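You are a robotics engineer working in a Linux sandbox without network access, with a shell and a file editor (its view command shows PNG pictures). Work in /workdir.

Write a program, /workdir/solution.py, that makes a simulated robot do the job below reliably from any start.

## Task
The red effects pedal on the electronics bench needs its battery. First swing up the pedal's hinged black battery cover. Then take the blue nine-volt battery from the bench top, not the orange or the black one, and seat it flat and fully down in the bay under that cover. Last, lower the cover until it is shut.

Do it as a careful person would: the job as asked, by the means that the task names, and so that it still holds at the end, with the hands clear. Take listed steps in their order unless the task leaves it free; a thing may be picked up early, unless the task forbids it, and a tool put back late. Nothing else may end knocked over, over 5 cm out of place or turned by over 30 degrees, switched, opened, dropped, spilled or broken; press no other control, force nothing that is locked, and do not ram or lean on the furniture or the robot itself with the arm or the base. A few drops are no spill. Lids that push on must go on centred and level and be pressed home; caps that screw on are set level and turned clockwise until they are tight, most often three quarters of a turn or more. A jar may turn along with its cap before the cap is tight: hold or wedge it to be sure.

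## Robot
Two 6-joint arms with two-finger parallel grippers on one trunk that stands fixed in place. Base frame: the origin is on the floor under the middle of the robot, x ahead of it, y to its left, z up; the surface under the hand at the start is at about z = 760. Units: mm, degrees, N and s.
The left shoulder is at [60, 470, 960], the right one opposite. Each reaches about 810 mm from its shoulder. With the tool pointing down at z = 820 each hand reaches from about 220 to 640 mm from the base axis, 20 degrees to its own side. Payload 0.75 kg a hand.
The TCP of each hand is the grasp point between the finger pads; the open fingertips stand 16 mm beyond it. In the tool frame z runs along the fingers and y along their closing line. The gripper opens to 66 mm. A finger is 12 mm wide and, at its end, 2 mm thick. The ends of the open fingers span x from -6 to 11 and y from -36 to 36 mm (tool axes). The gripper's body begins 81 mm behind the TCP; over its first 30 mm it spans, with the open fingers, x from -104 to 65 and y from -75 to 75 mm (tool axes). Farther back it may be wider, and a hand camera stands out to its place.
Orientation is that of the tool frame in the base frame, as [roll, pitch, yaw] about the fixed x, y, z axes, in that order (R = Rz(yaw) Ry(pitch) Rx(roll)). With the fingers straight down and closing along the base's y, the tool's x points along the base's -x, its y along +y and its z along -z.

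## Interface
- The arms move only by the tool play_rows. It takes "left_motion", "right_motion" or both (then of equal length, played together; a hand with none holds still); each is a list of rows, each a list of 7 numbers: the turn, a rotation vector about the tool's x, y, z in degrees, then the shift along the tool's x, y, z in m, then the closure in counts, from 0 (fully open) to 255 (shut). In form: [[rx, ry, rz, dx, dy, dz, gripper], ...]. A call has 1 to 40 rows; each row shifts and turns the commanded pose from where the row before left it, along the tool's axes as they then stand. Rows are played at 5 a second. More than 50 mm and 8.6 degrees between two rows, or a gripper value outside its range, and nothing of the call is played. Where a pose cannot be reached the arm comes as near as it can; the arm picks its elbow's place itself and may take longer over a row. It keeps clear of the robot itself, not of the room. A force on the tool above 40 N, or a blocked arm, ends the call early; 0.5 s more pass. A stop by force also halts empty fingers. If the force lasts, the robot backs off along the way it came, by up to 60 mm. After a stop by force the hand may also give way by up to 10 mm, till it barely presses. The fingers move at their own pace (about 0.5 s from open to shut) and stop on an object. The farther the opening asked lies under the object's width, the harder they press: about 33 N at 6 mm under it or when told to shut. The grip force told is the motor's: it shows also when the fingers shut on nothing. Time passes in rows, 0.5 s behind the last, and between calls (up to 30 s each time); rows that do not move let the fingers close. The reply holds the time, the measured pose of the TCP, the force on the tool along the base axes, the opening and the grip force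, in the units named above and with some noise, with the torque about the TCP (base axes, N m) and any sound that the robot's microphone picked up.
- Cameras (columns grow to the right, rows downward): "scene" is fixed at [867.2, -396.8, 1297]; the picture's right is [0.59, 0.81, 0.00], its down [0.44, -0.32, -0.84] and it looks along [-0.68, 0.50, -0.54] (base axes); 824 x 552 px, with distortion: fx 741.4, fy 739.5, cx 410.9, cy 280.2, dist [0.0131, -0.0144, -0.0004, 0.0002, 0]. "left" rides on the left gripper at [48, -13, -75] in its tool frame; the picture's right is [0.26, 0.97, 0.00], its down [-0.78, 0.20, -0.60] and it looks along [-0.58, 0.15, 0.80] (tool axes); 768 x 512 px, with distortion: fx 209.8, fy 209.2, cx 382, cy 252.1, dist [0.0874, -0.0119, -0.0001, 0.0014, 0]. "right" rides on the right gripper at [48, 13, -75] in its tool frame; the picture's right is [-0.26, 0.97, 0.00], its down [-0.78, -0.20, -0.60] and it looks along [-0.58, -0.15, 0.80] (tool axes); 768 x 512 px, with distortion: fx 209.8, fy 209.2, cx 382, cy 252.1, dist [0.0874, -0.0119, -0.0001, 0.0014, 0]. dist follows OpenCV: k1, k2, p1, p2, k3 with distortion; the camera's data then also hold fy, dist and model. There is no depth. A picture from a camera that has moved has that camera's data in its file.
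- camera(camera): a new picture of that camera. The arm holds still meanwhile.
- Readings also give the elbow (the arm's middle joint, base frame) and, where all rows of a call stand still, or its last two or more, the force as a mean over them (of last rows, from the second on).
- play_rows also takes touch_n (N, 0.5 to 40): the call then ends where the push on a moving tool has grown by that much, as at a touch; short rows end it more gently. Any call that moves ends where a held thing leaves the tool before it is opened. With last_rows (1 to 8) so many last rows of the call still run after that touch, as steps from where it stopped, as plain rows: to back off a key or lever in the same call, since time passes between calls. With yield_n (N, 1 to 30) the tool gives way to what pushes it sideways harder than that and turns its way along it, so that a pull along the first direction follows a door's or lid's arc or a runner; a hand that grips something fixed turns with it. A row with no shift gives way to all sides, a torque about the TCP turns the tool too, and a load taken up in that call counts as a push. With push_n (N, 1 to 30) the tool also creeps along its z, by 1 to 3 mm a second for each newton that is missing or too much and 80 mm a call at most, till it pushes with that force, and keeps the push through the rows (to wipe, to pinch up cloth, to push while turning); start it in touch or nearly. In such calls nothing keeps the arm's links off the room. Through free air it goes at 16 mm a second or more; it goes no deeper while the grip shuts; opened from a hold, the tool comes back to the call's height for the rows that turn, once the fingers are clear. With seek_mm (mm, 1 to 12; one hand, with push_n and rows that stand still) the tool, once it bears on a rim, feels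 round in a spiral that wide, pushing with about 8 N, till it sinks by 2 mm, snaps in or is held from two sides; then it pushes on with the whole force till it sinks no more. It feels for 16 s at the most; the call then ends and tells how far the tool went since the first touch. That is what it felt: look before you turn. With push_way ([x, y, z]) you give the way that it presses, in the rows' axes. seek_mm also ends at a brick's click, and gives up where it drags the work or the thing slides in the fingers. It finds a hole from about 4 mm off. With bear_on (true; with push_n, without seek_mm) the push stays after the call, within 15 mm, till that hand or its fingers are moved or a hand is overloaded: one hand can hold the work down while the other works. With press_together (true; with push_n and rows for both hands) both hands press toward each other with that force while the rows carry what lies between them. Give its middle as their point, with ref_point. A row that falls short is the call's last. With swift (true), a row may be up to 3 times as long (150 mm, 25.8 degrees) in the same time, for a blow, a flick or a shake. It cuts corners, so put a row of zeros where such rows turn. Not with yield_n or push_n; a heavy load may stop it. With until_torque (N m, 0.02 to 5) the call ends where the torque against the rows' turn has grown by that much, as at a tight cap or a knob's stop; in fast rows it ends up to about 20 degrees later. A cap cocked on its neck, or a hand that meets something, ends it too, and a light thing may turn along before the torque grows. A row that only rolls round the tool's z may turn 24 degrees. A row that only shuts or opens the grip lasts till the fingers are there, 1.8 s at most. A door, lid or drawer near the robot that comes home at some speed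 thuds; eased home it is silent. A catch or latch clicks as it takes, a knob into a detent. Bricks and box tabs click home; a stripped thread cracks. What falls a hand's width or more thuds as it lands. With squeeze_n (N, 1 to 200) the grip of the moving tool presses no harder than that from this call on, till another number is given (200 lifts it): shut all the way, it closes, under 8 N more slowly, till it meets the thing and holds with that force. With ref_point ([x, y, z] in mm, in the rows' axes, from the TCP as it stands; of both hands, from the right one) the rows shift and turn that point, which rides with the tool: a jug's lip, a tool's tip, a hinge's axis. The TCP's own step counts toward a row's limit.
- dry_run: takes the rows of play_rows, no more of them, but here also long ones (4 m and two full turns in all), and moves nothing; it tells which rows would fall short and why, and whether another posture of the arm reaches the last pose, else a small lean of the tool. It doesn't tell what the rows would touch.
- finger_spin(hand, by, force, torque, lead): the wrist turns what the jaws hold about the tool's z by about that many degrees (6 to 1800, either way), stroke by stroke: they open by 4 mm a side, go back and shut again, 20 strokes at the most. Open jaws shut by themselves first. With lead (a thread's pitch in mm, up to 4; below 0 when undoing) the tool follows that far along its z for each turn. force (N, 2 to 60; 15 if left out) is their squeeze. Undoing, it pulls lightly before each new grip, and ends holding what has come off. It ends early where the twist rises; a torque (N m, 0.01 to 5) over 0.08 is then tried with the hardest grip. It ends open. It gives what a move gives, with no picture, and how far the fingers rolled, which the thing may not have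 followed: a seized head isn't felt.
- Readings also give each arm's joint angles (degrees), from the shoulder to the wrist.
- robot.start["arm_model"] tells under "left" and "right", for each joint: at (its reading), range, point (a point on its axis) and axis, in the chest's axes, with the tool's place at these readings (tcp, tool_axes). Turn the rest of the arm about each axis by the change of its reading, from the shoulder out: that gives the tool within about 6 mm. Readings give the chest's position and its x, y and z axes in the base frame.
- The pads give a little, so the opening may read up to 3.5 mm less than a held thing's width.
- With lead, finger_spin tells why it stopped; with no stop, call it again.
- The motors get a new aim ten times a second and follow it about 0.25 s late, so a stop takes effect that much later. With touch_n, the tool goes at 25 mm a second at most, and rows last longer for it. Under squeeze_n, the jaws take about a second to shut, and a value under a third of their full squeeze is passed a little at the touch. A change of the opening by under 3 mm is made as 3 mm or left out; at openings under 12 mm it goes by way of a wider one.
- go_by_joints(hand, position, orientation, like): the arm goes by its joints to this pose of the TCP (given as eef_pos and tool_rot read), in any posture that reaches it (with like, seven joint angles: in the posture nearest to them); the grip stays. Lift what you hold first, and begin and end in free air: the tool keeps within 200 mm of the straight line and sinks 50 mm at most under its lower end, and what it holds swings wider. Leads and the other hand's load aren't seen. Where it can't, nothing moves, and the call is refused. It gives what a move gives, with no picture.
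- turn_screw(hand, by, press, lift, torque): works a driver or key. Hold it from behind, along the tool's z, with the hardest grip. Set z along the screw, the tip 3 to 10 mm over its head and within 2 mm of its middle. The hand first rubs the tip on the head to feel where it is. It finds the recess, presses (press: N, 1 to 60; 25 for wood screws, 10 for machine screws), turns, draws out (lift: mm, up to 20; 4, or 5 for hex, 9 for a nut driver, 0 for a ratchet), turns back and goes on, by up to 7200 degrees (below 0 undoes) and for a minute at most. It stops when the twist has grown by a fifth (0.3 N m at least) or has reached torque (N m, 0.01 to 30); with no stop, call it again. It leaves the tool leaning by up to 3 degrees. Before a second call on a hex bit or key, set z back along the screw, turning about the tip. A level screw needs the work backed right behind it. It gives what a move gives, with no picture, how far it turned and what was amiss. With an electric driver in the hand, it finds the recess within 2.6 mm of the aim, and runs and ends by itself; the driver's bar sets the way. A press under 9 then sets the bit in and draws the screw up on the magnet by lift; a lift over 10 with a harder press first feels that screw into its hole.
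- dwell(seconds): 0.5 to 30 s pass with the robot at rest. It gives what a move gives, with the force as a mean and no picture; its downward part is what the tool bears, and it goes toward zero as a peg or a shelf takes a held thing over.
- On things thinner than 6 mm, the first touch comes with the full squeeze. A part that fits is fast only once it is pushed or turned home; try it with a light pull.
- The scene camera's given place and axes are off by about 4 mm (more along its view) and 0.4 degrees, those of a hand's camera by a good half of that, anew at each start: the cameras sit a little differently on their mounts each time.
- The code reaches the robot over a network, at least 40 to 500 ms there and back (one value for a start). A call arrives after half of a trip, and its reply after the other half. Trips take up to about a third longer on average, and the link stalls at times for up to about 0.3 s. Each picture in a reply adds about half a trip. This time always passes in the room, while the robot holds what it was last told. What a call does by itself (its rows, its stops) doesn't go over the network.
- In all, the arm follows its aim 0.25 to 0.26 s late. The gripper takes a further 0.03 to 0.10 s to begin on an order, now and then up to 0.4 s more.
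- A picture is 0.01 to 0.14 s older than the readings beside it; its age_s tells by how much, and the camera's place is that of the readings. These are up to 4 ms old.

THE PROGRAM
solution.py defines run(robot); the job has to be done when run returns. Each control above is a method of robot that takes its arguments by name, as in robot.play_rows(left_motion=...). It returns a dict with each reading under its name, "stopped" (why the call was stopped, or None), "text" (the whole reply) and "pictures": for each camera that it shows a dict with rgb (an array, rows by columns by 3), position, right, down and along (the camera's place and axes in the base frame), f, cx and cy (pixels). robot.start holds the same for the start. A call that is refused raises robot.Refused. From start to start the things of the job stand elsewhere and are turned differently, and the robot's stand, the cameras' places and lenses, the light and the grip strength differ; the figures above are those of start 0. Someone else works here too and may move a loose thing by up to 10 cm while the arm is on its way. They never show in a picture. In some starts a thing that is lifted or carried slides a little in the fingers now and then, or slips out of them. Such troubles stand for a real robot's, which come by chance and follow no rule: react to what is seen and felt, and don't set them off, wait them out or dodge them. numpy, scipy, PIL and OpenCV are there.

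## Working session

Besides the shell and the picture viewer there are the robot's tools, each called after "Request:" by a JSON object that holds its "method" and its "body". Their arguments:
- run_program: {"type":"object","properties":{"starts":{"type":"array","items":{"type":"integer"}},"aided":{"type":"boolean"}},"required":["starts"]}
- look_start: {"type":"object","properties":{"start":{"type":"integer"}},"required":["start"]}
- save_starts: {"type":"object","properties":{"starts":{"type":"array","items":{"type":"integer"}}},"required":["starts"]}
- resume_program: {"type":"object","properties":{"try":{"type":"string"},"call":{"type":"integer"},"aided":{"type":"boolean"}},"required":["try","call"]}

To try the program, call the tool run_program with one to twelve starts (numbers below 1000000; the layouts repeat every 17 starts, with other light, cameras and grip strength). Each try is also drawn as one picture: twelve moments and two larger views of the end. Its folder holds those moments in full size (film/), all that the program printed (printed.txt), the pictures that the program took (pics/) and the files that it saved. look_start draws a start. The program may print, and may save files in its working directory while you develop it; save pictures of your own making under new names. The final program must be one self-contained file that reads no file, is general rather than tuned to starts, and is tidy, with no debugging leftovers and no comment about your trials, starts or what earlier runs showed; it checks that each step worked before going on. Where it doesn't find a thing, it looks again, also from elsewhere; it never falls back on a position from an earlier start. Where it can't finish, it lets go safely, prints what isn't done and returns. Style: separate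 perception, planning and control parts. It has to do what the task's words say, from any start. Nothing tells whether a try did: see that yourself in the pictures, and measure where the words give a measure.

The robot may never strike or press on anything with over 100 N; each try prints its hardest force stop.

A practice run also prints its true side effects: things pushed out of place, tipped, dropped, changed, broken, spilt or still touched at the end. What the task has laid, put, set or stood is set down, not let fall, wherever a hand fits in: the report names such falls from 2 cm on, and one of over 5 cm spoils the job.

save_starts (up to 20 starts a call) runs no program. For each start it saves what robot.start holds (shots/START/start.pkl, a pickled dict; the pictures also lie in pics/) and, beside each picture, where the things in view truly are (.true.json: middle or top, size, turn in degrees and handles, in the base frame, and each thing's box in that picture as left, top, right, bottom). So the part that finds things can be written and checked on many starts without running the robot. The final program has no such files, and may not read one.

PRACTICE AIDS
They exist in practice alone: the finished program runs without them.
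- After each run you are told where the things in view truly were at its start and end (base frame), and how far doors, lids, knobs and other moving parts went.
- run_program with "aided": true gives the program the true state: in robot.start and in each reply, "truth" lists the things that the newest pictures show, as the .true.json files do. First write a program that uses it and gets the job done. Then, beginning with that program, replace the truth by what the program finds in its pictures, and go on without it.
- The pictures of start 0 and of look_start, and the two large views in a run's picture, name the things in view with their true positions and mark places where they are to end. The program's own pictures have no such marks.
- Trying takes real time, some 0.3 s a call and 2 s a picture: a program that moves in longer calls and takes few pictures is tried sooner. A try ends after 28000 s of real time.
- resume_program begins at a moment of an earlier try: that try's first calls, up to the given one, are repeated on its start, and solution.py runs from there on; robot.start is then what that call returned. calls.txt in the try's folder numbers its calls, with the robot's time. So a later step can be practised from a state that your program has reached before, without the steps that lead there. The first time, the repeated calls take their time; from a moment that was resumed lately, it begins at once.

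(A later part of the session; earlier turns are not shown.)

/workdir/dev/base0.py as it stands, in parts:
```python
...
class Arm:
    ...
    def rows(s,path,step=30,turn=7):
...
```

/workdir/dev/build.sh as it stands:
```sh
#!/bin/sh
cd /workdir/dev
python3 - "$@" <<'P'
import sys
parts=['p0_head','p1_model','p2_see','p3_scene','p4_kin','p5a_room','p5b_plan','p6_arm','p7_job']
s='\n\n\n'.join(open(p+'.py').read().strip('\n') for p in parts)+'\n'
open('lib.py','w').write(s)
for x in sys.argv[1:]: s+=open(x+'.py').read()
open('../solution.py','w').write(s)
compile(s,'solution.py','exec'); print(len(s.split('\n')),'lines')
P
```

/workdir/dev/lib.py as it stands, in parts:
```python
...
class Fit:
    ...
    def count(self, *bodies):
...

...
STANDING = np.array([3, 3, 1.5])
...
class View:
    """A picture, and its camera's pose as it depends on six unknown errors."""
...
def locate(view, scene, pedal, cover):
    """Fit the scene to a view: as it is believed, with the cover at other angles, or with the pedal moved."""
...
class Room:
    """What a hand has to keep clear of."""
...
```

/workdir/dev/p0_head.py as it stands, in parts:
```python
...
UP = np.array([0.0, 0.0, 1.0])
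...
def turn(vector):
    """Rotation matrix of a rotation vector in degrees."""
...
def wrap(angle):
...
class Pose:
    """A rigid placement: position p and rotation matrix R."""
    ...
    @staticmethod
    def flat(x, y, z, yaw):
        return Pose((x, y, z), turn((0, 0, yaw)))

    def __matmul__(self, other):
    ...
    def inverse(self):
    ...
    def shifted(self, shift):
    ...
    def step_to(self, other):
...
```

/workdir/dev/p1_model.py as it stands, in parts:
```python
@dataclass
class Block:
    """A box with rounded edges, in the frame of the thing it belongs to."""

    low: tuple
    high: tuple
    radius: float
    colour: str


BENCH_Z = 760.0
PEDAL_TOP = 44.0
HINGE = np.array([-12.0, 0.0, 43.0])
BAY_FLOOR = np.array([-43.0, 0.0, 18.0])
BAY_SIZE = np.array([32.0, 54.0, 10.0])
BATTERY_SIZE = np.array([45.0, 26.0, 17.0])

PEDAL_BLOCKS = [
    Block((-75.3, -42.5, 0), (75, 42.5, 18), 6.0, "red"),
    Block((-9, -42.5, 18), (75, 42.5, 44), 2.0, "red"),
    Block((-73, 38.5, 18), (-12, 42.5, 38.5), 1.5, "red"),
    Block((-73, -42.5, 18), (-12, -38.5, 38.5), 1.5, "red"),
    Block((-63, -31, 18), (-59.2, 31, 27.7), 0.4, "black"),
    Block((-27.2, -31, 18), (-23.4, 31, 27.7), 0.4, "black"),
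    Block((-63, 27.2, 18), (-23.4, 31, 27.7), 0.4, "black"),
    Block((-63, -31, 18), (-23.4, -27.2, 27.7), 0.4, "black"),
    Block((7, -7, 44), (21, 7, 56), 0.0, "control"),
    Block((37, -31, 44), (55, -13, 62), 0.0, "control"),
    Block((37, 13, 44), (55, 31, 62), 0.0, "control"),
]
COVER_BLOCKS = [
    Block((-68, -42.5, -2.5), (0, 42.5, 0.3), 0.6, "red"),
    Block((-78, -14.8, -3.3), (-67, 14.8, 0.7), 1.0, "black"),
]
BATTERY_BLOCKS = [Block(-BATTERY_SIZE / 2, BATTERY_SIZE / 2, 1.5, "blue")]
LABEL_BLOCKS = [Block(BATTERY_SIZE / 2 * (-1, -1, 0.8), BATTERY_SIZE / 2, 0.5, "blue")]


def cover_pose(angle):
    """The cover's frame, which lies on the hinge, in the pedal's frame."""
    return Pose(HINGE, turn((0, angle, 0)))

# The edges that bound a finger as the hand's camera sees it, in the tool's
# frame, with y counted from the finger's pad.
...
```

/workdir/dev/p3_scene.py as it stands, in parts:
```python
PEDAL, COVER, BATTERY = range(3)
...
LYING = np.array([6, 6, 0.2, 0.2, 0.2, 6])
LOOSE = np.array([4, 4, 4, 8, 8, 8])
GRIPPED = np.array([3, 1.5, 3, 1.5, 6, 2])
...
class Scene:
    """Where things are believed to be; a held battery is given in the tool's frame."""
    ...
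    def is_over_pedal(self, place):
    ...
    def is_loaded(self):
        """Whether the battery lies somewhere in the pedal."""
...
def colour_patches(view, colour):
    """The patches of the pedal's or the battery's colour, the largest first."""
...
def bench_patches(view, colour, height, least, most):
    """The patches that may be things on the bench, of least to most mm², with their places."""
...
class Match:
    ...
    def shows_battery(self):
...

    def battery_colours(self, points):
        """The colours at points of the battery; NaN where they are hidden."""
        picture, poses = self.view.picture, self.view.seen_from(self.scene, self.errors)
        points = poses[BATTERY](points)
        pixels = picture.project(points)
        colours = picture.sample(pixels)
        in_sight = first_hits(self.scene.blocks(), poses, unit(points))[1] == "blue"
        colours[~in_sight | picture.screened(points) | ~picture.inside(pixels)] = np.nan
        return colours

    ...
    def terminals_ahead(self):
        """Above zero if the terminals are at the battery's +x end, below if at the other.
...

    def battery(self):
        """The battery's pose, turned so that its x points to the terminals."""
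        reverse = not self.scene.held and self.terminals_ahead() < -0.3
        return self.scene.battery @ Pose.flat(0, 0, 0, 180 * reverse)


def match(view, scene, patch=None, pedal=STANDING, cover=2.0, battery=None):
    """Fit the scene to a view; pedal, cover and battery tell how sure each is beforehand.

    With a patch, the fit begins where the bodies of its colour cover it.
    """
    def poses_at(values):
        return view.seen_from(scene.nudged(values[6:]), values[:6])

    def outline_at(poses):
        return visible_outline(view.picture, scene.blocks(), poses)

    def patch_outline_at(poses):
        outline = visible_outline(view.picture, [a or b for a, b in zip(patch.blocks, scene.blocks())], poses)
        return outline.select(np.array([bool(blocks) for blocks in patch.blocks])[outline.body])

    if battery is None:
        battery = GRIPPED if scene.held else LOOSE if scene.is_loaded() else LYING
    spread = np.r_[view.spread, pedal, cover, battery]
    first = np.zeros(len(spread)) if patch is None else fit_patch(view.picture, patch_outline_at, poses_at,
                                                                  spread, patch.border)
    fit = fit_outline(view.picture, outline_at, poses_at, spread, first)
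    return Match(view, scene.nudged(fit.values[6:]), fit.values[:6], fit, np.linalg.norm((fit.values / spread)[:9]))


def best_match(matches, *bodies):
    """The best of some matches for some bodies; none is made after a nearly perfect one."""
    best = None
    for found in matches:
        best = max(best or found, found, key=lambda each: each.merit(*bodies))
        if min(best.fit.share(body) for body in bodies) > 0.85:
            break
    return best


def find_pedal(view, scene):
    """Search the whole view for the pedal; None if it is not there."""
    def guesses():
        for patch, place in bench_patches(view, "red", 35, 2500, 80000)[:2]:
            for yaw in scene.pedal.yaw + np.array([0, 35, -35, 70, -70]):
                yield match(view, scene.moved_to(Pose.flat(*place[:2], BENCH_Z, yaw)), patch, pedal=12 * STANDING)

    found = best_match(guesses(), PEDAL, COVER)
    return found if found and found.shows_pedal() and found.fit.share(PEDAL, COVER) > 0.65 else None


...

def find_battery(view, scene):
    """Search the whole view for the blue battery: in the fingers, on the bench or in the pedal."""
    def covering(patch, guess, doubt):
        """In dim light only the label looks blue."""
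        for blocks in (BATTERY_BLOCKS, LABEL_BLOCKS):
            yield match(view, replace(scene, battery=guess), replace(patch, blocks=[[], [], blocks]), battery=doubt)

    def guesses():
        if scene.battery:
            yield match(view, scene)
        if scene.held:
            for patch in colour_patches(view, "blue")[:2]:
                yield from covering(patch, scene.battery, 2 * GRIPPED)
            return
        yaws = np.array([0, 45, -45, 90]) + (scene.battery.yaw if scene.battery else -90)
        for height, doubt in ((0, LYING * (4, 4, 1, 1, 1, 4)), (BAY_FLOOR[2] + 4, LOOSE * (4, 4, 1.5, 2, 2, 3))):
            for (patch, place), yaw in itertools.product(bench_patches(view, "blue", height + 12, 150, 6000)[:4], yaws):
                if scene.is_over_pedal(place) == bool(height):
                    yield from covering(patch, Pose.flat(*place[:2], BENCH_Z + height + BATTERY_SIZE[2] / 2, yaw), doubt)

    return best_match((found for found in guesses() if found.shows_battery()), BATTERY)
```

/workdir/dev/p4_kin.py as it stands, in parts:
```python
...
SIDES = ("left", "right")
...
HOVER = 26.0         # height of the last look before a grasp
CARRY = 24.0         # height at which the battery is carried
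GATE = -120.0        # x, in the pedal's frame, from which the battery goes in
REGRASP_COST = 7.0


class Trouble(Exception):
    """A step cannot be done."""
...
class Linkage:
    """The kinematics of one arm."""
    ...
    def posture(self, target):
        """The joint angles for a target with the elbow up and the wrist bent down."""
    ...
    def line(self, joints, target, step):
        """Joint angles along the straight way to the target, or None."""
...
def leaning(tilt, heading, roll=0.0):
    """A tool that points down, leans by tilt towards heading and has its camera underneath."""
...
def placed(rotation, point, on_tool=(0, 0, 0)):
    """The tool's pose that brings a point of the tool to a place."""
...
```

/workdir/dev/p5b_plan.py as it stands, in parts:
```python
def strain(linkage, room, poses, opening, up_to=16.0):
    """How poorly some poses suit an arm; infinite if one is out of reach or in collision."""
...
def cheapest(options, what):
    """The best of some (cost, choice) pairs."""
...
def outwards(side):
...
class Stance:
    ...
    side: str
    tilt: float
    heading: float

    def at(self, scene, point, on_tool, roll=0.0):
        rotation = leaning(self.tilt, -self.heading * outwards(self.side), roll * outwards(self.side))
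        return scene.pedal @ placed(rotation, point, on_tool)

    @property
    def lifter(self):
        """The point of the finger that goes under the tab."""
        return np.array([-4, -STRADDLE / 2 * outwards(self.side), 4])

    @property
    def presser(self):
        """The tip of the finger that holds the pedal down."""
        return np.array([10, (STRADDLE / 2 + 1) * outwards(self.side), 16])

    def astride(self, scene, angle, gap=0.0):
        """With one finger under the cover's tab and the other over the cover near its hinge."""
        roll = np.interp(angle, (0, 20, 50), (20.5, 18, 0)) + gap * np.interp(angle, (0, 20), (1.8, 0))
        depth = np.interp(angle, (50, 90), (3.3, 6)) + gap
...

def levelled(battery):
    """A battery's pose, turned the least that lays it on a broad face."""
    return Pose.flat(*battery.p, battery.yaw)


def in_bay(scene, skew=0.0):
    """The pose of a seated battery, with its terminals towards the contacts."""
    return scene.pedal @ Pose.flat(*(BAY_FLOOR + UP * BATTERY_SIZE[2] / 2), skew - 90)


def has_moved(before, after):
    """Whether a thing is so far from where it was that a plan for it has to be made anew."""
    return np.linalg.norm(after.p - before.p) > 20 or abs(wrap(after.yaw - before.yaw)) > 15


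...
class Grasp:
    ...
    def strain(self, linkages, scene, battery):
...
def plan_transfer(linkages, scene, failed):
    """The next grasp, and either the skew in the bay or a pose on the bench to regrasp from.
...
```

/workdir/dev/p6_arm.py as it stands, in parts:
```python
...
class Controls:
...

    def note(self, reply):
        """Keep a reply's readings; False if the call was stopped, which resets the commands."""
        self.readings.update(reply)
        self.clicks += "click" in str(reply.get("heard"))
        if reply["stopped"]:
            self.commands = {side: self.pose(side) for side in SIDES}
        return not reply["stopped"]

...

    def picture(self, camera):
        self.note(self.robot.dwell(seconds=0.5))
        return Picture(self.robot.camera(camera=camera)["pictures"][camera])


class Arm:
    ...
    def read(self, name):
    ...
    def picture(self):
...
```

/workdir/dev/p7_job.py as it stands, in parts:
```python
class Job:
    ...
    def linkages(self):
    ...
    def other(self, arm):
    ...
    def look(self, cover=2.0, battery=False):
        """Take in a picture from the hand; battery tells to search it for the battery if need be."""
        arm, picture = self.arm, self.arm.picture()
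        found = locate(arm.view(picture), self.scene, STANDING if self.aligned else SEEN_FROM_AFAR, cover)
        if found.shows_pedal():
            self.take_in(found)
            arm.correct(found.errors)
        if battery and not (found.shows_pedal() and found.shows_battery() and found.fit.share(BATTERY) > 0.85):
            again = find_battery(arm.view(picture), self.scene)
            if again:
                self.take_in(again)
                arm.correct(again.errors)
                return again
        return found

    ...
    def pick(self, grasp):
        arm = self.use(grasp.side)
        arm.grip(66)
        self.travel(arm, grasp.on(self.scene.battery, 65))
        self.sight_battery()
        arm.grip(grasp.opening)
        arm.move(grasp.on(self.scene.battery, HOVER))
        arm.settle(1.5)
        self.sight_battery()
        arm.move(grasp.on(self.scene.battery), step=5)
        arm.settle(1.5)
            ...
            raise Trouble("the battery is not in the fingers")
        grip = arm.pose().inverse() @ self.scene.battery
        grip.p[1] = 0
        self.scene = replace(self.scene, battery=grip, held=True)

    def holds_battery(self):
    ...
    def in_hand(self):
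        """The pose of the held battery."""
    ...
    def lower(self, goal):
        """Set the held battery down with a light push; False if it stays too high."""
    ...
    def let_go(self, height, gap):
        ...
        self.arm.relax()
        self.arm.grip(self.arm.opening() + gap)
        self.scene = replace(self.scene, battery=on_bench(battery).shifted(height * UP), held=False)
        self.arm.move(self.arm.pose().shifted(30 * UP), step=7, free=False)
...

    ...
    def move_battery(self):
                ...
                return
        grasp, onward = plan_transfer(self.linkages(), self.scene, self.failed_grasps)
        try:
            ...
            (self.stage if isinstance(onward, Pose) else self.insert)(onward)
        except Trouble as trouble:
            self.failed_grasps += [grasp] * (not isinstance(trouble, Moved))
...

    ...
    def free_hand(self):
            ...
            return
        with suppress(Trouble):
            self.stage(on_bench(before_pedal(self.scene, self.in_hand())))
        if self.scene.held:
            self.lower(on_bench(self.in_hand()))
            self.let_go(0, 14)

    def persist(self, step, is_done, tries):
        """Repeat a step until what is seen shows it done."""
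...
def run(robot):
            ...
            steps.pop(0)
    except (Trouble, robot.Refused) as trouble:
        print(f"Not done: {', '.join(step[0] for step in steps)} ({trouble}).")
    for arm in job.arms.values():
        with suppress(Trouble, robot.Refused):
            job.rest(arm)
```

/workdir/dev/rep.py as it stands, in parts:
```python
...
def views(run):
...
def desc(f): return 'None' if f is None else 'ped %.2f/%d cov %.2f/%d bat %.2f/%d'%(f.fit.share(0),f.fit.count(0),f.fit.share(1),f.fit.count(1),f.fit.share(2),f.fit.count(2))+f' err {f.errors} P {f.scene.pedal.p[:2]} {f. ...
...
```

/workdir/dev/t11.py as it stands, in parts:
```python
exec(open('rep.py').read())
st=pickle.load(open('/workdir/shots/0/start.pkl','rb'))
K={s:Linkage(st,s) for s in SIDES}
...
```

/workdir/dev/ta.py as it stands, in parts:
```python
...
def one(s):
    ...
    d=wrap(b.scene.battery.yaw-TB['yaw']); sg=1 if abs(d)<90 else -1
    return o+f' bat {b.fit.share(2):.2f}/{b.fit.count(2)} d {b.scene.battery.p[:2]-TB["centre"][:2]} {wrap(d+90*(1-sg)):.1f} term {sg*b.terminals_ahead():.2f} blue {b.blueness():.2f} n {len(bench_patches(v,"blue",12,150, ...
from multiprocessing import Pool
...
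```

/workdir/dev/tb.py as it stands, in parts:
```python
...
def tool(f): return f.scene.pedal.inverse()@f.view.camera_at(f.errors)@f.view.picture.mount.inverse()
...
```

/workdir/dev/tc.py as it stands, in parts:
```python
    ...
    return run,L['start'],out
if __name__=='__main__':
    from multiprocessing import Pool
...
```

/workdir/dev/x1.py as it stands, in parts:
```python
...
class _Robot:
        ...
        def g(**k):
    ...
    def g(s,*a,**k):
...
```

View /workdir/m1.png

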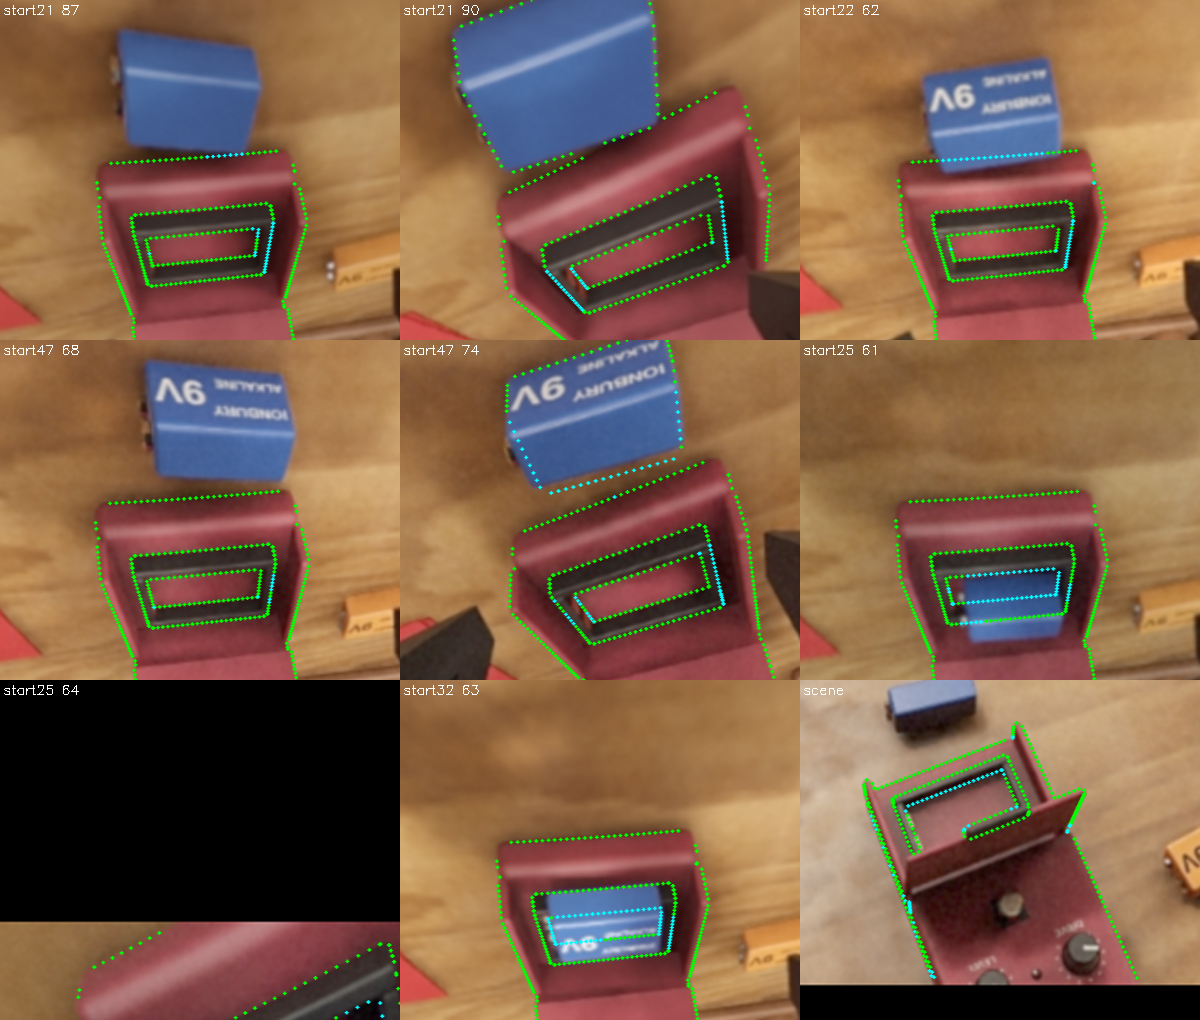

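```bash
cd /workdir/dev; cat > ed.py <<'P'
def sub(f,a,b,n=1):
    s=open(f).read(); assert s.count(a)>=1,(f,a); open(f,'w').write(s.replace(a,b) if n==0 else s.replace(a,b,n))
def cut(f,a,b,new):
    s=open(f).read(); i=s.index(a); j=len(s) if b is None else s.index(b,i); open(f,'w').write(s[:i]+new+s[j:])
P
python3 - <<'P'
from ed import *
f='p0_head.py'
sub(f,'''    def flat(x, y, z, yaw):
        return Pose((x, y, z), turn((0, 0, yaw)))
''','''    def flat(x, y, z, yaw, roll=0.0):
        """A pose whose x axis is level."""
        return Pose((x, y, z), turn((0, 0, yaw)) @ turn((roll, 0, 0)))
''')
sub(f,'''    @property
    def tilt(self):''','''    @property
    def roll(self):
        return np.degrees(np.arctan2(self.R[2, 1], self.R[2, 2]))

    @property
    def tilt(self):''')
sub('p1_model.py','''# The edges that bound a finger''','''def lying(place, yaw, roll=0.0):
    """The pose of a battery that touches the bench, turned about its long axis by roll."""
    height = np.abs(turn((roll, 0, 0))[2]) @ BATTERY_SIZE / 2
    return Pose.flat(place[0], place[1], BENCH_Z + height, yaw, roll)


# The edges that bound a finger''')
f='p3_scene.py'
cut(f,'''    def battery(self):''','def match(','''    def battery(self):
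        """The battery's pose, turned so that its x points to the terminals if its label shows them."""
        reverse = not self.scene.held and self.scene.battery.tilt < 30 and self.terminals_ahead() < -0.3
        return self.scene.battery @ Pose.flat(0, 0, 0, 180 * reverse)


''')
cut(f,'def find_battery',None,'''def find_battery(view, scene):
    """Search the whole view for the blue battery: in the fingers, on the bench or in the pedal."""
    def covering(patch, guess, doubt, blocks):
        return match(view, replace(scene, battery=guess), replace(patch, blocks=[[], [], blocks]), battery=doubt)

    def placings(roll, blocks):
        """Matches of a battery with some roll to each blue patch."""
        yaws = np.array([0, 45, -45, 90]) + (scene.battery.yaw if scene.battery else -90)
        for height in (0, BAY_FLOOR[2] + 3):
            doubt = LOOSE * (4, 4, 1.5, 2, 2, 3) if height or roll % 90 else LYING * (4, 4, 1, 1, 1, 4)
            for patch, place in bench_patches(view, "blue", height + 12, 150, 6000)[:4]:
                if scene.is_over_pedal(place) == bool(height):
                    yield from (covering(patch, lying(place, yaw, roll).shifted(height * UP), doubt, blocks)
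                                for yaw in yaws)

    def guesses():
        if scene.battery:
            yield match(view, scene)
        # In dim light only the top face looks blue.
        for blocks in (BATTERY_BLOCKS, LABEL_BLOCKS):
            if scene.held:
                yield from (covering(patch, scene.battery, 2 * GRIPPED, blocks)
                            for patch in colour_patches(view, "blue")[:2])
            else:
                yield from placings(0, blocks)
        for roll in () if scene.held else (90, 45, -45):
            yield from (found for found in placings(roll, BATTERY_BLOCKS) if found.fit.share(BATTERY) > 0.8)

    return best_match((found for found in guesses() if found.shows_battery()), BATTERY)
''')
sub('p4_kin.py','REGRASP_COST = 7.0\n','TIP_OVER = 62.0      # turn after which a battery that stood on its side lies down\nREGRASP_COST = 7.0\n')
f='p5b_plan.py'
cut(f,'def levelled','def in_bay','')
sub(f,'''    return np.linalg.norm(after.p - before.p) > 20 or abs(wrap(after.yaw - before.yaw)) > 15
''','''    return (np.linalg.norm(before.step_to(after).reshape(2, 3), axis=1) > (20, 15)).any()
''')
cut(f,'@dataclass\nclass Grasp',None,'''@dataclass
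class Grasp:
    """A hold on the battery; quarter counts turns from its terminals to the hand's heading."""

    side: str
    quarter: int
    tilt: float
    height: float

    @property
    def width(self):
        return BATTERY_SIZE[0 if self.quarter % 2 else 1]

    @property
    def opening(self):
        return self.width + 14

    def on(self, battery, above=0.0):
        hand = placed(leaning(self.tilt, 90 * self.quarter), UP * (self.height + above), (5, 0, 11))
        return Pose.flat(*battery.p, battery.yaw) @ hand

    def resembles(self, other):
        return (self.side, self.quarter) == (other.side, other.quarter) and abs(self.tilt - other.tilt) <= 10


def grip_on(tool, battery):
    """A battery's pose in the frame of a tool whose fingers have shut on it."""
    grip = tool.inverse() @ Pose.flat(*battery.p, battery.yaw, battery.roll)
    return grip.shifted((0, -grip.p[1], 0))


def on_bench(battery):
    return lying(battery.p, battery.yaw, battery.roll)


def before_pedal(scene, battery):
    """A battery's pose, drawn back until it is in front of the pedal."""
    return battery.shifted(scene.pedal.R[:, 0] * min(0, GATE - scene.pedal.inverse()(battery.p)[0]))


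def before_bay(scene, skew):
    return before_pedal(scene, in_bay(scene, skew).shifted(20 * UP))


def carrying_way(scene, side, grip, start, goal):
    """Tool poses that lift the battery, draw it clear of the pedal and bring it to a goal.

    grip is the battery's pose in the tool's frame. The hand turns by way of the
    heading that points away from its shoulder, which keeps the wrist in range.
    """
    lifted = on_bench(start).shifted(UP * (CARRY + (BAY_FLOOR[2] if scene.is_over_pedal(start.p) else 0)))
    drawn = before_pedal(scene, lifted)
    first, last = (wrap(Pose(R=pose.R @ grip.R.T @ leaning(0, 0).T).yaw + 50 * outwards(side))
                   for pose in (drawn, goal))
    change = np.r_[goal.p - drawn.p, last - first, wrap(goal.roll - drawn.roll)]
    swing = [Pose.flat(*(np.r_[drawn.p, drawn.yaw, drawn.roll] + share * change))
             for share in np.linspace(0, 1, int(np.abs(change[3:]).max() / 20) + 3)[1:-1]]
    return [pose @ grip.inverse() for pose in (lifted, drawn, *swing, goal)]


class Transfer:
    """Plans how the battery gets into the bay; grasps like those that have failed are shunned."""

    def __init__(self, linkages, scene, failed):
        self.linkages, self.scene, self.failed = linkages, scene, failed
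        self.room = Room(replace(scene, battery=None))
        self.seatings = []
        for side, tilt in itertools.product(linkages, range(25, 61, 5)):
            grasp = Grasp(side, 1, tilt, 6.5)
            cost, skew = min((strain(linkages[side], self.room,
                                     [grasp.on(in_bay(scene, skew), above) for above in (0, 20)], 45, -45.0)
                              + 2 * abs(skew) + 0.1 * tilt, skew) for skew in np.array([0, -1.5, -3]) * outwards(side))
            if np.isfinite(cost):
                self.seatings.append((cost, grasp, skew))

    def holding(self, grasp, poses):
        return strain(self.linkages[grasp.side], self.room, poses, grasp.width + 6, 10.0)

    def taking(self, grasp, battery):
        return (self.holding(grasp, [grasp.on(battery), grasp.on(battery, HOVER)])
                + 2 * sum(map(grasp.resembles, self.failed)) ** 2)

    def with_carrying(self, options, battery):
        """The best of some (cost, grasp, goals, onward), with what the way to the goals adds."""
        best = np.inf, None
        for cost, grasp, goals, onward in sorted(options, key=cost_of):
            if cost < best[0]:
                grip = grip_on(grasp.on(battery), battery)
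                way = [goals[-1] @ grip.inverse(), *carrying_way(self.scene, grasp.side, grip, battery, goals[0])]
                best = min(best, (cost + max(0, self.holding(grasp, way) - 3), (grasp, onward)), key=cost_of)
        return best

    def seating(self, battery):
        """The best way for a battery straight into the bay."""
        return self.with_carrying([(cost + self.taking(grasp, battery), grasp, [before_bay(self.scene, skew)], skew)
                                   for cost, grasp, skew in self.seatings if abs(battery.roll) < 12], battery)

    def staging(self, battery):
        """The best way to a place on the bench from which the battery can go into the bay."""
        rolls = battery.roll + np.array([TIP_OVER, -TIP_OVER]) if abs(battery.roll) > TIP_OVER else [0]
        quarters, tilts = (range(4), range(5, 46, 10)) if abs(battery.roll) < 12 else ((1, 3), range(-15, 56, 10))
        grasps = [Grasp(*choice, 6.5 if self.scene.is_loaded() else 3.5)
                  for choice in itertools.product(self.linkages, quarters, tilts)]
        picks, options = [(self.taking(grasp, battery), grasp) for grasp in grasps], []
        for x, y, yaw in itertools.product((-135, -185), (-50, 0, 50), (-120, -90, -60)):
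            flat = lying(self.scene.pedal((x, y, 0)), self.scene.pedal.yaw + yaw)
            rest = self.seating(flat)[0] + 0.01 * np.linalg.norm(battery.step_to(flat)) + REGRASP_COST
            for place in (lying(flat.p, flat.yaw, roll) for roll in rolls):
                options += [(cost + rest, grasp, [place.shifted(CARRY * UP), place], place) for cost, grasp in picks]
        return self.with_carrying(options, battery)

    def next_move(self):
        """The next grasp, and either the skew in the bay or a pose on the bench to regrasp from."""
        options = [self.seating(self.scene.battery)]
        if options[0][0] > min(map(cost_of, self.seatings), default=np.inf) + REGRASP_COST:
            options.append(self.staging(self.scene.battery))
        return cheapest(options, "take the battery")
''')
f='p7_job.py'
sub(f,'''        grip = arm.pose().inverse() @ self.scene.battery
        grip.p[1] = 0
        self.scene = replace(self.scene, battery=grip, held=True)
''','''        self.scene = replace(self.scene, battery=grip_on(arm.pose(), self.scene.battery), held=True)
''')
sub(f,'battery=on_bench(battery).shifted(height * UP)','battery=lying(battery.p, battery.yaw).shifted(height * UP)')
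sub(f,'plan_transfer(self.linkages(), self.scene, self.failed_grasps)','Transfer(self.linkages(), self.scene, self.failed_grasps).next_move()')
sub(f,'''        if self.scene.held:
            self.lower(on_bench(self.in_hand()))
            self.let_go(0, 14)
''','''        if self.scene.held:
            with suppress(Trouble):
                self.lower(on_bench(self.in_hand()))
            self.let_go(0, 14)
''')
sub(f,'except (Trouble, robot.Refused) as trouble','except Trouble as trouble')
sub(f,'suppress(Trouble, robot.Refused)','suppress(Trouble)')
f='p6_arm.py'
cut(f,'    def note(self','    def picture(self, camera)','''    def call(self, control, **arguments):
        """Use a control and keep its readings; False if it was stopped, which resets the commands."""
        try:
            self.readings.update(getattr(self.robot, control)(**arguments))
        except self.robot.Refused as refusal:
            raise Trouble(f"the robot refused: {refusal}") from refusal
        self.clicks += "click" in str(self.readings.pop("heard", ""))
        if self.readings["stopped"]:
            self.commands = {side: self.pose(side) for side in SIDES}
        return not self.readings["stopped"]

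    def play(self, side, rows, end):
        done = all(self.call("play_rows", **{f"{side}_motion": rows[first:first + 40]})
                   for first in range(0, len(rows), 40))
        if done:
            self.commands[side] = end
        return done

''')
sub(f,'''        self.note(self.robot.dwell(seconds=0.5))
''','''        self.call("dwell", seconds=0.5)
''')
P
./build.sh x1 x3q x3
cat > t14.py <<'P'
exec(open('rep.py').read())
st=pickle.load(open('/workdir/shots/0/start.pkl','rb'))
K={s:Linkage(st,s) for s in SIDES}
PED={**{k:(570,-50) for k in (0,2,6,8,10,13,16)},**{k:(570,-100) for k in (1,4,7,11,12,14,15)},3:(570,0),5:(570,0),9:(620,0)}
BAT={0:(526,37,-115),1:(458,-113,-72),2:(431,139,1),3:(440,220,146),4:(448,-92,179),5:(458,15,-73),6:(446,28,62),7:(416,-35,127),8:(428,110,-47),9:(493,30,138),10:(419,75,129),11:(411,34,163),12:(427,39,42),13:(454,26,-29),14:(402,-14,157),15:(463,15,-40),16:(381,110,-124)}
def chain(ped,bat,roll=0,up=0):
    S=Scene(Pose.flat(*ped,760,0),95.,lying(bat,bat[2],roll).shifted(up*UP)); out=''; t=time.time()
    for i in range(4):
        try: g,o=Transfer(K,S,[]).next_move()
        except Trouble as e: return out+' FAIL '+str(e)
        goal=o.shifted(CARRY*UP) if isinstance(o,Pose) else before_bay(S,o)
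        q=K[g.side].posture(g.on(S.battery)); path=[q]; ok=True
        for tg in carrying_way(S,g.side,grip_on(g.on(S.battery),S.battery),S.battery,goal):
            leg=K[g.side].line(path[-1],tg,10)
            if leg is None: ok=False; break
            path+=leg
        c=min(map(comfort,path))
        out+=f' {g.side[0]} q{g.quarter} t{g.tilt} c{c:.0f}'+('' if ok else ' LINEFAIL')
        if isinstance(o,Pose):
            out+=f' -> {(S.pedal.inverse()@o).p[:2].round()} {o.yaw:.0f} r{o.roll:.0f};'; S=replace(S,battery=lying(o.p,o.yaw))
        else: return out+f' IN {o} {time.time()-t:.1f}s'
    return out+' LOOP'
def one(k): return f'{k} {PED[k]} {BAT[k]}'+chain(PED[k],BAT[k])
def odd(a):
    p,(x,roll,up)=a; return f'{p} {x} roll {roll}'+chain(p,(p[0]+x,p[1],-92),roll,up)
if __name__=='__main__':
    from multiprocessing import Pool
    with Pool(2) as P:
        for o in P.imap(one,range(17)): print(o)
        for o in P.imap(odd,itertools.product(sorted(set(PED.values())),[(-101,90,0),(-88,-45,0),(-88,45,0),(-38,90,18),(-50,25,18),(-50,-25,18),(-62,0,28),(-88,0,0)])): print(o)
P
OMP_NUM_THREADS=1 python3 t14.py
```

```text
1754 lines
0 (570, -50) (526, 37, -115) l q1 t25 c27 -> [-135.   50.] -90 r0; r q1 t30 c33 IN -0.0 1.2s
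1 (570, -100) (458, -113, -72) r q1 t25 c18 IN -0.0 0.2s
2 (570, -50) (431, 139, 1) l q1 t25 c27 -> [-185.   50.] -90 r0; r q1 t25 c40 IN -0.0 1.3s
3 (570, 0) (440, 220, 146) l q3 t25 c8 -> [-185.   50.] -60 r0; l q1 t40 c34 IN 0.0 2.2s
4 (570, -100) (448, -92, 179) r q2 t5 c37 -> [-135.    0.] -120 r0; r q1 t25 c33 IN -0.0 1.2s
5 (570, 0) (458, 15, -73) r q1 t40 c23 IN -0.0 0.3s
6 (570, -50) (446, 28, 62) l q3 t15 c16 -> [-185.   50.] -60 r0; r q1 t25 c23 IN -0.0 1.4s
7 (570, -100) (416, -35, 127) r q3 t5 c30 -> [-185.   50.] -120 r0; r q1 t25 c33 IN -0.0 1.2s
8 (570, -50) (428, 110, -47) r q1 t35 c16 IN -0.0 0.2s
9 (620, 0) (493, 30, 138) r q3 t25 c10 -> [-185.  -50.] -120 r0; r q1 t55 c14 IN 1.5 1.1s
10 (570, -50) (419, 75, 129) l q1 t5 c23 -> [-185.   50.] -90 r0; r q1 t25 c40 IN -0.0 1.2s
11 (570, -100) (411, 34, 163) l q1 t15 c20 -> [-185.   50.] -120 r0; r q1 t25 c33 IN -0.0 1.4s
12 (570, -100) (427, 39, 42) l q0 t25 c18 -> [-185.   50.] -90 r0; r q1 t25 c33 IN -0.0 1.6s
13 (570, -50) (454, 26, -29) r q1 t25 c28 IN -0.0 0.2s
14 (570, -100) (402, -14, 157) r q3 t15 c35 -> [-185.   50.] -120 r0; r q1 t25 c33 IN -0.0 1.4s
15 (570, -100) (463, 15, -40) r q1 t25 c26 IN -0.0 0.2s
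16 (570, -50) (381, 110, -124) l q0 t5 c25 -> [-185.   50.] -90 r0; r q1 t25 c40 IN -0.0 1.4s
(570, -100) -101 roll 90 r q3 t-15 c35 -> [-185.  -50.] -120 r28; r q1 t25 c33 IN -0.0 1.6s
(570, -100) -88 roll -45 r q1 t5 c29 -> [-135.    0.] -120 r0; r q1 t25 c33 IN -0.0 1.6s
(570, -100) -88 roll 45 r q1 t55 c29 -> [-135.    0.] -120 r0; r q1 t25 c33 IN -0.0 1.3s
(570, -100) -38 roll 90 r q1 t35 c30 -> [-185.    0.] -120 r28; r q1 t25 c33 IN -0.0 1.5s
(570, -100) -50 roll 25 r q3 t-15 c31 -> [-135.    0.] -120 r0; r q1 t25 c33 IN -0.0 1.1s
(570, -100) -50 roll -25 r q3 t-15 c31 -> [-135.    0.] -120 r0; r q1 t25 c33 IN -0.0 1.0s
(570, -100) -62 roll 0 r q1 t25 c33 IN -0.0 0.2s
(570, -100) -88 roll 0 r q1 t25 c32 IN -0.0 0.2s
(570, -50) -101 roll 90 r q1 t55 c36 -> [-135.  -50.] -120 r28; r q1 t25 c40 IN -0.0 1.2s
(570, -50) -88 roll -45 r q1 t5 c9 -> [-135.  -50.] -120 r0; r q1 t25 c40 IN -0.0 1.6s
(570, -50) -88 roll 45 r q1 t55 c36 -> [-135.  -50.] -120 r0; r q1 t25 c40 IN -0.0 1.1s
(570, -50) -38 roll 90 r q1 t45 c30 -> [-135.  -50.] -120 r28; r q1 t25 c40 IN -0.0 1.1s
(570, -50) -50 roll 25 r q1 t35 c32 -> [-135.  -50.] -120 r0; r q1 t25 c40 IN -0.0 1.1s
(570, -50) -50 roll -25 r q1 t25 c22 -> [-135.  -50.] -120 r0; r q1 t25 c40 IN -0.0 1.1s
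(570, -50) -62 roll 0 r q1 t30 c31 IN -0.0 0.2s
(570, -50) -88 roll 0 r q1 t30 c36 IN -0.0 0.2s
(570, 0) -101 roll 90 l q1 t45 c27 -> [-185.   50.] -60 r28; l q1 t40 c34 IN 0.0 1.8s
(570, 0) -88 roll -45 FAIL there is no way to take the battery
(570, 0) -88 roll 45 l q1 t55 c26 -> [-135.   50.] -90 r0; l q1 t40 c31 IN 0.0 1.7s
(570, 0) -38 roll 90 l q1 t45 c19 -> [-185.   50.] -60 r28; l q1 t40 c34 IN 0.0 1.8s
(570, 0) -50 roll 25 l q1 t45 c23 -> [-135.    0.] -90 r0; r q1 t40 c34 IN -0.0 1.9s
(570, 0) -50 roll -25 l q1 t35 c15 -> [-135.    0.] -90 r0; r q1 t40 c34 IN -0.0 2.4s
(570, 0) -62 roll 0 l q1 t40 c24 IN 0.0 0.3s
(570, 0) -88 roll 0 l q1 t40 c26 IN 0.0 0.3s
(620, 0) -101 roll 90 l q1 t55 c16 -> [-185.   50.] -60 r28; l q1 t55 c14 IN -1.5 1.5s
(620, 0) -88 roll -45 FAIL there is no way to take the battery
(620, 0) -88 roll 45 l q1 t55 c15 -> [-185.   50.] -90 r0; l q1 t55 c30 IN -1.5 1.3s
(620, 0) -38 roll 90 l q1 t55 c4 -> [-185.   50.] -90 r28; l q1 t55 c30 IN -1.5 1.3s
(620, 0) -50 roll 25 l q1 t55 c9 -> [-135.   50.] -90 r0; l q1 t55 c30 IN -1.5 1.3s
(620, 0) -50 roll -25 FAIL there is no way to take the battery
(620, 0) -62 roll 0 l q1 t55 c14 IN -1.5 0.2s
(620, 0) -88 roll 0 l q1 t55 c14 IN -1.5 0.2s
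```

```bash
cd /workdir/dev; python3 - <<'P'
from ed import *
sub('p4_kin.py','TIP_OVER = 62.0      # turn after which a battery that stood on its side lies down\n','NEARLY_FLAT = 12.0   # roll up to which a battery is taken as it lies\nLEANING = 28.0       # roll from which a battery lies down flat when it is let go\n')
f='p5b_plan.py'
sub(f,'''        rolls = battery.roll + np.array([TIP_OVER, -TIP_OVER]) if abs(battery.roll) > TIP_OVER else [0]
        quarters, tilts = (range(4), range(5, 46, 10)) if abs(battery.roll) < 12 else ((1, 3), range(-15, 56, 10))
''','''        quarters, tilts, rolls = range(4), range(5, 46, 10), [0]
        if abs(battery.roll) > NEARLY_FLAT:
            quarters, tilts = (1, 3), range(5, 56, 10)
            rolls = [roll for roll in (LEANING - 180, -LEANING, 0, LEANING, 180 - LEANING)
                     if abs(roll - battery.roll) < 70]
''')
sub(f,'''            for place in (lying(flat.p, flat.yaw, roll) for roll in rolls):
                options += [(cost + rest, grasp, [place.shifted(CARRY * UP), place], place) for cost, grasp in picks]
''','''            for roll in rolls:
                place = lying(flat.p, flat.yaw, roll)
                options += [(cost + rest + bool(roll), grasp, [place.shifted(CARRY * UP), place], place)
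                            for cost, grasp in picks]
''')
sub(f,'''for cost, grasp, skew in self.seatings if abs(battery.roll) < 12], battery)''','''for cost, grasp, skew in self.seatings if abs(battery.roll) <= NEARLY_FLAT], battery)''')
P
./build.sh x1 x3q x3; OMP_NUM_THREADS=1 python3 t14.py | tail -32 | grep -v "roll 0"
cat > t.py <<'P'
exec(open('rep.py').read())
ims=[]
for run,ns in (('026_start21',(87,)),('026_start22',(62,65)),('026_start47',(68,74)),('026_start25',(61,64)),('026_start32',(63,))):
    V=views(run)
    for n in ns:
        n=min(V,key=lambda k:abs(k-n)); v,S,e=V[n](); S=replace(S,battery=None); f=locate(v,S,STANDING,2.); t=time.time()
        v=View(v.picture,lambda er,v=v,f=f:v.camera_at(er+f.errors),v.spread); g=find_battery(v,f.scene)
        B=g and g.scene.pedal.inverse()@g.battery()
        print(run,n,desc(g)[:42],g and (B.p,round(B.yaw),round(B.roll)),'%.1fs'%(time.time()-t))
P
OMP_NUM_THREADS=1 python3 t.py
```

```text
1760 lines
(570, -100) -101 roll 90 r q1 t45 c27 -> [-135.  -50.] -120 r28; r q1 t25 c33 IN -0.0 1.3s
(570, -100) -88 roll -45 r q1 t35 c27 -> [-135.    0.] -120 r-28; r q1 t25 c33 IN -0.0 1.2s
(570, -100) -88 roll 45 r q1 t55 c29 -> [-135.    0.] -120 r0; r q1 t25 c33 IN -0.0 1.0s
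(570, -100) -38 roll 90 r q1 t35 c30 -> [-185.    0.] -120 r28; r q1 t25 c33 IN -0.0 1.2s
(570, -100) -50 roll 25 r q1 t25 c35 -> [-135.    0.] -120 r0; r q1 t25 c33 IN -0.0 1.1s
(570, -100) -50 roll -25 r q1 t25 c35 -> [-135.    0.] -120 r0; r q1 t25 c33 IN -0.0 1.1s
(570, -50) -101 roll 90 r q1 t55 c36 -> [-135.  -50.] -120 r28; r q1 t25 c40 IN -0.0 1.2s
(570, -50) -88 roll -45 r q1 t35 c34 -> [-135.  -50.] -120 r-28; r q1 t25 c40 IN -0.0 1.3s
(570, -50) -88 roll 45 r q1 t55 c36 -> [-135.  -50.] -120 r0; r q1 t25 c40 IN -0.0 1.1s
(570, -50) -38 roll 90 r q1 t45 c30 -> [-135.  -50.] -120 r28; r q1 t25 c40 IN -0.0 1.1s
(570, -50) -50 roll 25 r q1 t35 c32 -> [-135.  -50.] -120 r0; r q1 t25 c40 IN -0.0 1.1s
(570, -50) -50 roll -25 r q1 t25 c22 -> [-135.  -50.] -120 r0; r q1 t25 c40 IN -0.0 1.1s
(570, 0) -101 roll 90 l q1 t45 c27 -> [-185.   50.] -60 r28; l q1 t40 c34 IN 0.0 1.9s
(570, 0) -88 roll -45 l q1 t35 c26 -> [-135.    0.] -90 r-28; r q1 t40 c34 IN -0.0 2.0s
(570, 0) -88 roll 45 l q1 t55 c26 -> [-135.   50.] -90 r0; l q1 t40 c31 IN 0.0 2.1s
(570, 0) -38 roll 90 l q1 t45 c19 -> [-185.   50.] -60 r28; l q1 t40 c34 IN 0.0 2.1s
(570, 0) -50 roll 25 l q1 t45 c23 -> [-135.    0.] -90 r0; r q1 t40 c34 IN -0.0 2.0s
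(570, 0) -50 roll -25 l q1 t45 c23 -> [-135.    0.] -90 r-28; r q1 t40 c34 IN -0.0 2.1s
(620, 0) -101 roll 90 l q1 t55 c16 -> [-185.   50.] -60 r28; l q1 t55 c14 IN -1.5 1.3s
(620, 0) -88 roll -45 l q1 t35 c9 -> [-135.   50.] -90 r-28; l q1 t55 c30 IN -1.5 1.5s
(620, 0) -88 roll 45 l q1 t55 c15 -> [-185.   50.] -90 r0; l q1 t55 c30 IN -1.5 1.1s
(620, 0) -38 roll 90 l q1 t55 c4 -> [-185.   50.] -90 r28; l q1 t55 c30 IN -1.5 1.1s
(620, 0) -50 roll 25 l q1 t55 c9 -> [-135.   50.] -90 r0; l q1 t55 c30 IN -1.5 1.1s
(620, 0) -50 roll -25 l q1 t55 c9 -> [-135.   50.] -90 r-28; l q1 t55 c30 IN -1.5 1.1s
026_start21 87 ped 0.91/230 cov 0.85/93 bat 0.90/54 err [ (array([-103. ,   -1.6,    8.5]), -99, 0) 0.3s
026_start22 62 ped 0.91/220 cov 0.87/97 bat 1.00/64 err [ (array([-101. ,   -0.5,   13. ]), -85, 90) 8.5s
026_start22 66 ped 0.86/208 cov 0.88/98 bat 0.88/56 err [ (array([-96.6,  -0.1,   8.5]), -84, 0) 1.4s
026_start47 68 ped 0.97/254 cov 0.88/98 bat 0.89/57 err [ (array([-108.9,    9.1,   13.3]), -94, 43) 12.2s
026_start47 74 ped 0.87/233 cov 0.99/110 bat 1.00/64 err  (array([-109.5,    8.9,   13. ]), -97, 90) 5.1s
026_start25 61 ped 0.92/186 cov 0.88/97 bat 0.89/41 err [ (array([-33.6,   2.4,  29.6]), -93, 0) 1.7s
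026_start25 64 ped 0.73/135 cov 1.00/86 bat 1.00/57 err [ (array([-37.6,   2.4,  30.2]), -94, 92) 10.3s
026_start32 63 ped 0.93/154 cov 0.89/99 bat 1.00/64 err [ (array([-61.3,  -0.8,  35.4]), -90, 0) 2.9s
```

```bash
cd /workdir/dev; python3 - <<'P'
from ed import *
f='p3_scene.py'
sub(f,'''def best_match(matches, *bodies):
    """The best of some matches for some bodies; none is made after a nearly perfect one."""''','''def best_match(matches, bodies, enough=0.85):
    """The best of some matches for some bodies; none is made after one that fits well enough."""''')
sub(f,'for body in bodies) > 0.85:','for body in bodies) > enough:')
sub(f,'best_match(guesses(), PEDAL, COVER)','best_match(guesses(), (PEDAL, COVER))',0)
sub(f,'''        if scene.battery:
            yield match(view, scene)
        # In dim''','''        yield from believed
        # In dim''')
sub(f,'''    return best_match((found for found in guesses() if found.shows_battery()), BATTERY)
''','''    believed = [match(view, scene)] if scene.battery else []
    if believed and believed[0].is_sure_of_battery():
        return believed[0]
    return best_match((found for found in guesses() if found.shows_battery()), (BATTERY,), 0.95)
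''')
sub(f,'''    def battery_colours(self''','''    def is_sure_of_battery(self):
        return self.shows_battery() and self.fit.share(BATTERY) > 0.85

    def battery_colours(self''')
sub('p7_job.py','found.shows_battery() and found.fit.share(BATTERY) > 0.85','found.is_sure_of_battery()')
sub('ta.py',"term {sg","roll {b.scene.battery.roll:.0f} term {sg")
P
./build.sh x1 x3q x3; OMP_NUM_THREADS=1 python3 t.py;  OMP_NUM_THREADS=1 python3 ta.py | cut -c1-120
```

```text
1765 lines
026_start21 87 ped 0.91/232 cov 0.85/93 bat 1.00/60 err [ (array([-102.8,   -1.6,    8.1]), -97, -7) 24.5s
026_start22 62 ped 0.91/220 cov 0.87/97 bat 1.00/64 err [ (array([-101. ,   -0.5,   13. ]), -85, 90) 10.7s
026_start22 66 ped 0.86/207 cov 0.88/98 bat 1.00/64 err [ (array([-101. ,   -0.6,   13. ]), -85, 90) 11.5s
026_start47 68 ped 0.97/254 cov 0.88/98 bat 0.89/57 err [ (array([-108.9,    9.1,   13.3]), -94, 43) 24.3s
026_start47 74 ped 0.87/233 cov 0.99/110 bat 1.00/64 err  (array([-109.5,    8.9,   13. ]), -97, 90) 5.7s
026_start25 61 ped 0.86/186 cov 0.88/97 bat 0.98/62 err [ (array([-36.7,   3.2,  30.6]), -87, 9) 1.8s
026_start25 64 ped 0.73/135 cov 1.00/86 bat 1.00/57 err [ (array([-37.6,   2.4,  30.2]), -94, 92) 12.1s
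026_start32 63 ped 0.93/154 cov 0.89/99 bat 1.00/64 err [ (array([-61.3,  -0.8,  35.4]), -90, 0) 3.5s
0 ped 0.94/151 d [-0.9  0.2] -0.4 bat 0.91/51 d [ 0.  -1.6] -10.7 roll 49 term 0.00 blue 0.15 n 4 22.1s
1 ped 0.93/138 d [-3.2 -0.4] -0.2 bat 0.89/34 d [-4.  -3.2] 21.5 roll 46 term 0.00 blue 0.14 n 2 11.5s
2 ped 0.95/221 d [-7.2 -3.5] 0.0 bat 0.97/62 d [-7.5 -4. ] -4.7 roll 13 term 0.35 blue 0.21 n 4 13.9s
3 ped 0.82/149 d [ 1.7 -6.6] -0.2 bat 1.00/64 d [ 1.6 -5.7] 1.7 roll -0 term 1.11 blue 0.25 n 1 1.8s
4 ped 0.76/189 d [2.9 1.9] -0.5 bat 1.00/49 d [6.8 1.2] 6.1 roll 46 term 0.03 blue 0.21 n 5 16.2s
5 ped 0.78/186 d [ 3.9 -2.6] -0.2 bat 0.93/42 d [ 4. -2.] 4.8 roll -12 term 0.02 blue 0.08 n 3 16.7s
6 ped 0.75/150 d [-7.3  0.4] -0.1 bat 1.00/64 d [-8.7  1.5] 0.9 roll 46 term 0.10 blue 0.19 n 4 14.8s
7 ped 0.86/195 d [-7.   6.9] 0.2 bat 1.00/64 d [-7.7  6.4] -1.0 roll 0 term 0.72 blue 0.14 n 2 3.1s
8 ped 1.00/214 d [ 4.1 -2.8] -0.0 bat 0.92/59 d [ 5.1 -2. ] -59.7 roll -70 term -0.26 blue 0.21 n 3 15.5s
9 ped 0.97/208 d [-1.1 -5.3] 0.2 bat 0.82/50 d [-1.5 -6. ] 0.5 roll -0 term 0.26 blue 0.09 n 2 10.1s
10 ped 0.91/196 d [-5.1  1. ] -0.2 bat 1.00/64 d [-5.8  2.1] -0.4 roll 0 term 1.01 blue 0.19 n 1 0.5s
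11 ped 0.81/164 d [-1.5  2.6] 0.3 bat 0.94/60 d [-2.2  1.6] 0.5 roll -0 term 0.36 blue 0.06 n 2 12.6s
12 ped 1.00/147 d [-1.2 -0.1] -0.3 bat 0.84/54 d [1.  0.1] 11.5 roll -111 term -0.03 blue 0.19 n 5 20.8s
13 ped 0.93/212 d [-3.  -7.7] 0.4 bat 0.88/56 d [-4.2 -7.8] -0.3 roll 0 term 0.82 blue 0.14 n 3 15.8s
14 ped 0.99/151 d [ 6.7 -0.8] 0.2 bat 0.98/63 d [ 5.4 -1.2] 0.4 roll -0 term 0.52 blue 0.11 n 2 0.7s
15 ped 0.90/209 d [-8.5  4.5] -0.1 bat 0.92/59 d [-8.4  2.9] -6.9 roll 19 term 0.21 blue 0.17 n 5 20.0s
16 ped 0.80/158 d [-0.8 -1.9] -0.1 bat 1.00/64 d [-1.3 -1.2] 0.9 roll 0 term 1.35 blue 0.26 n 3 1.4s
```

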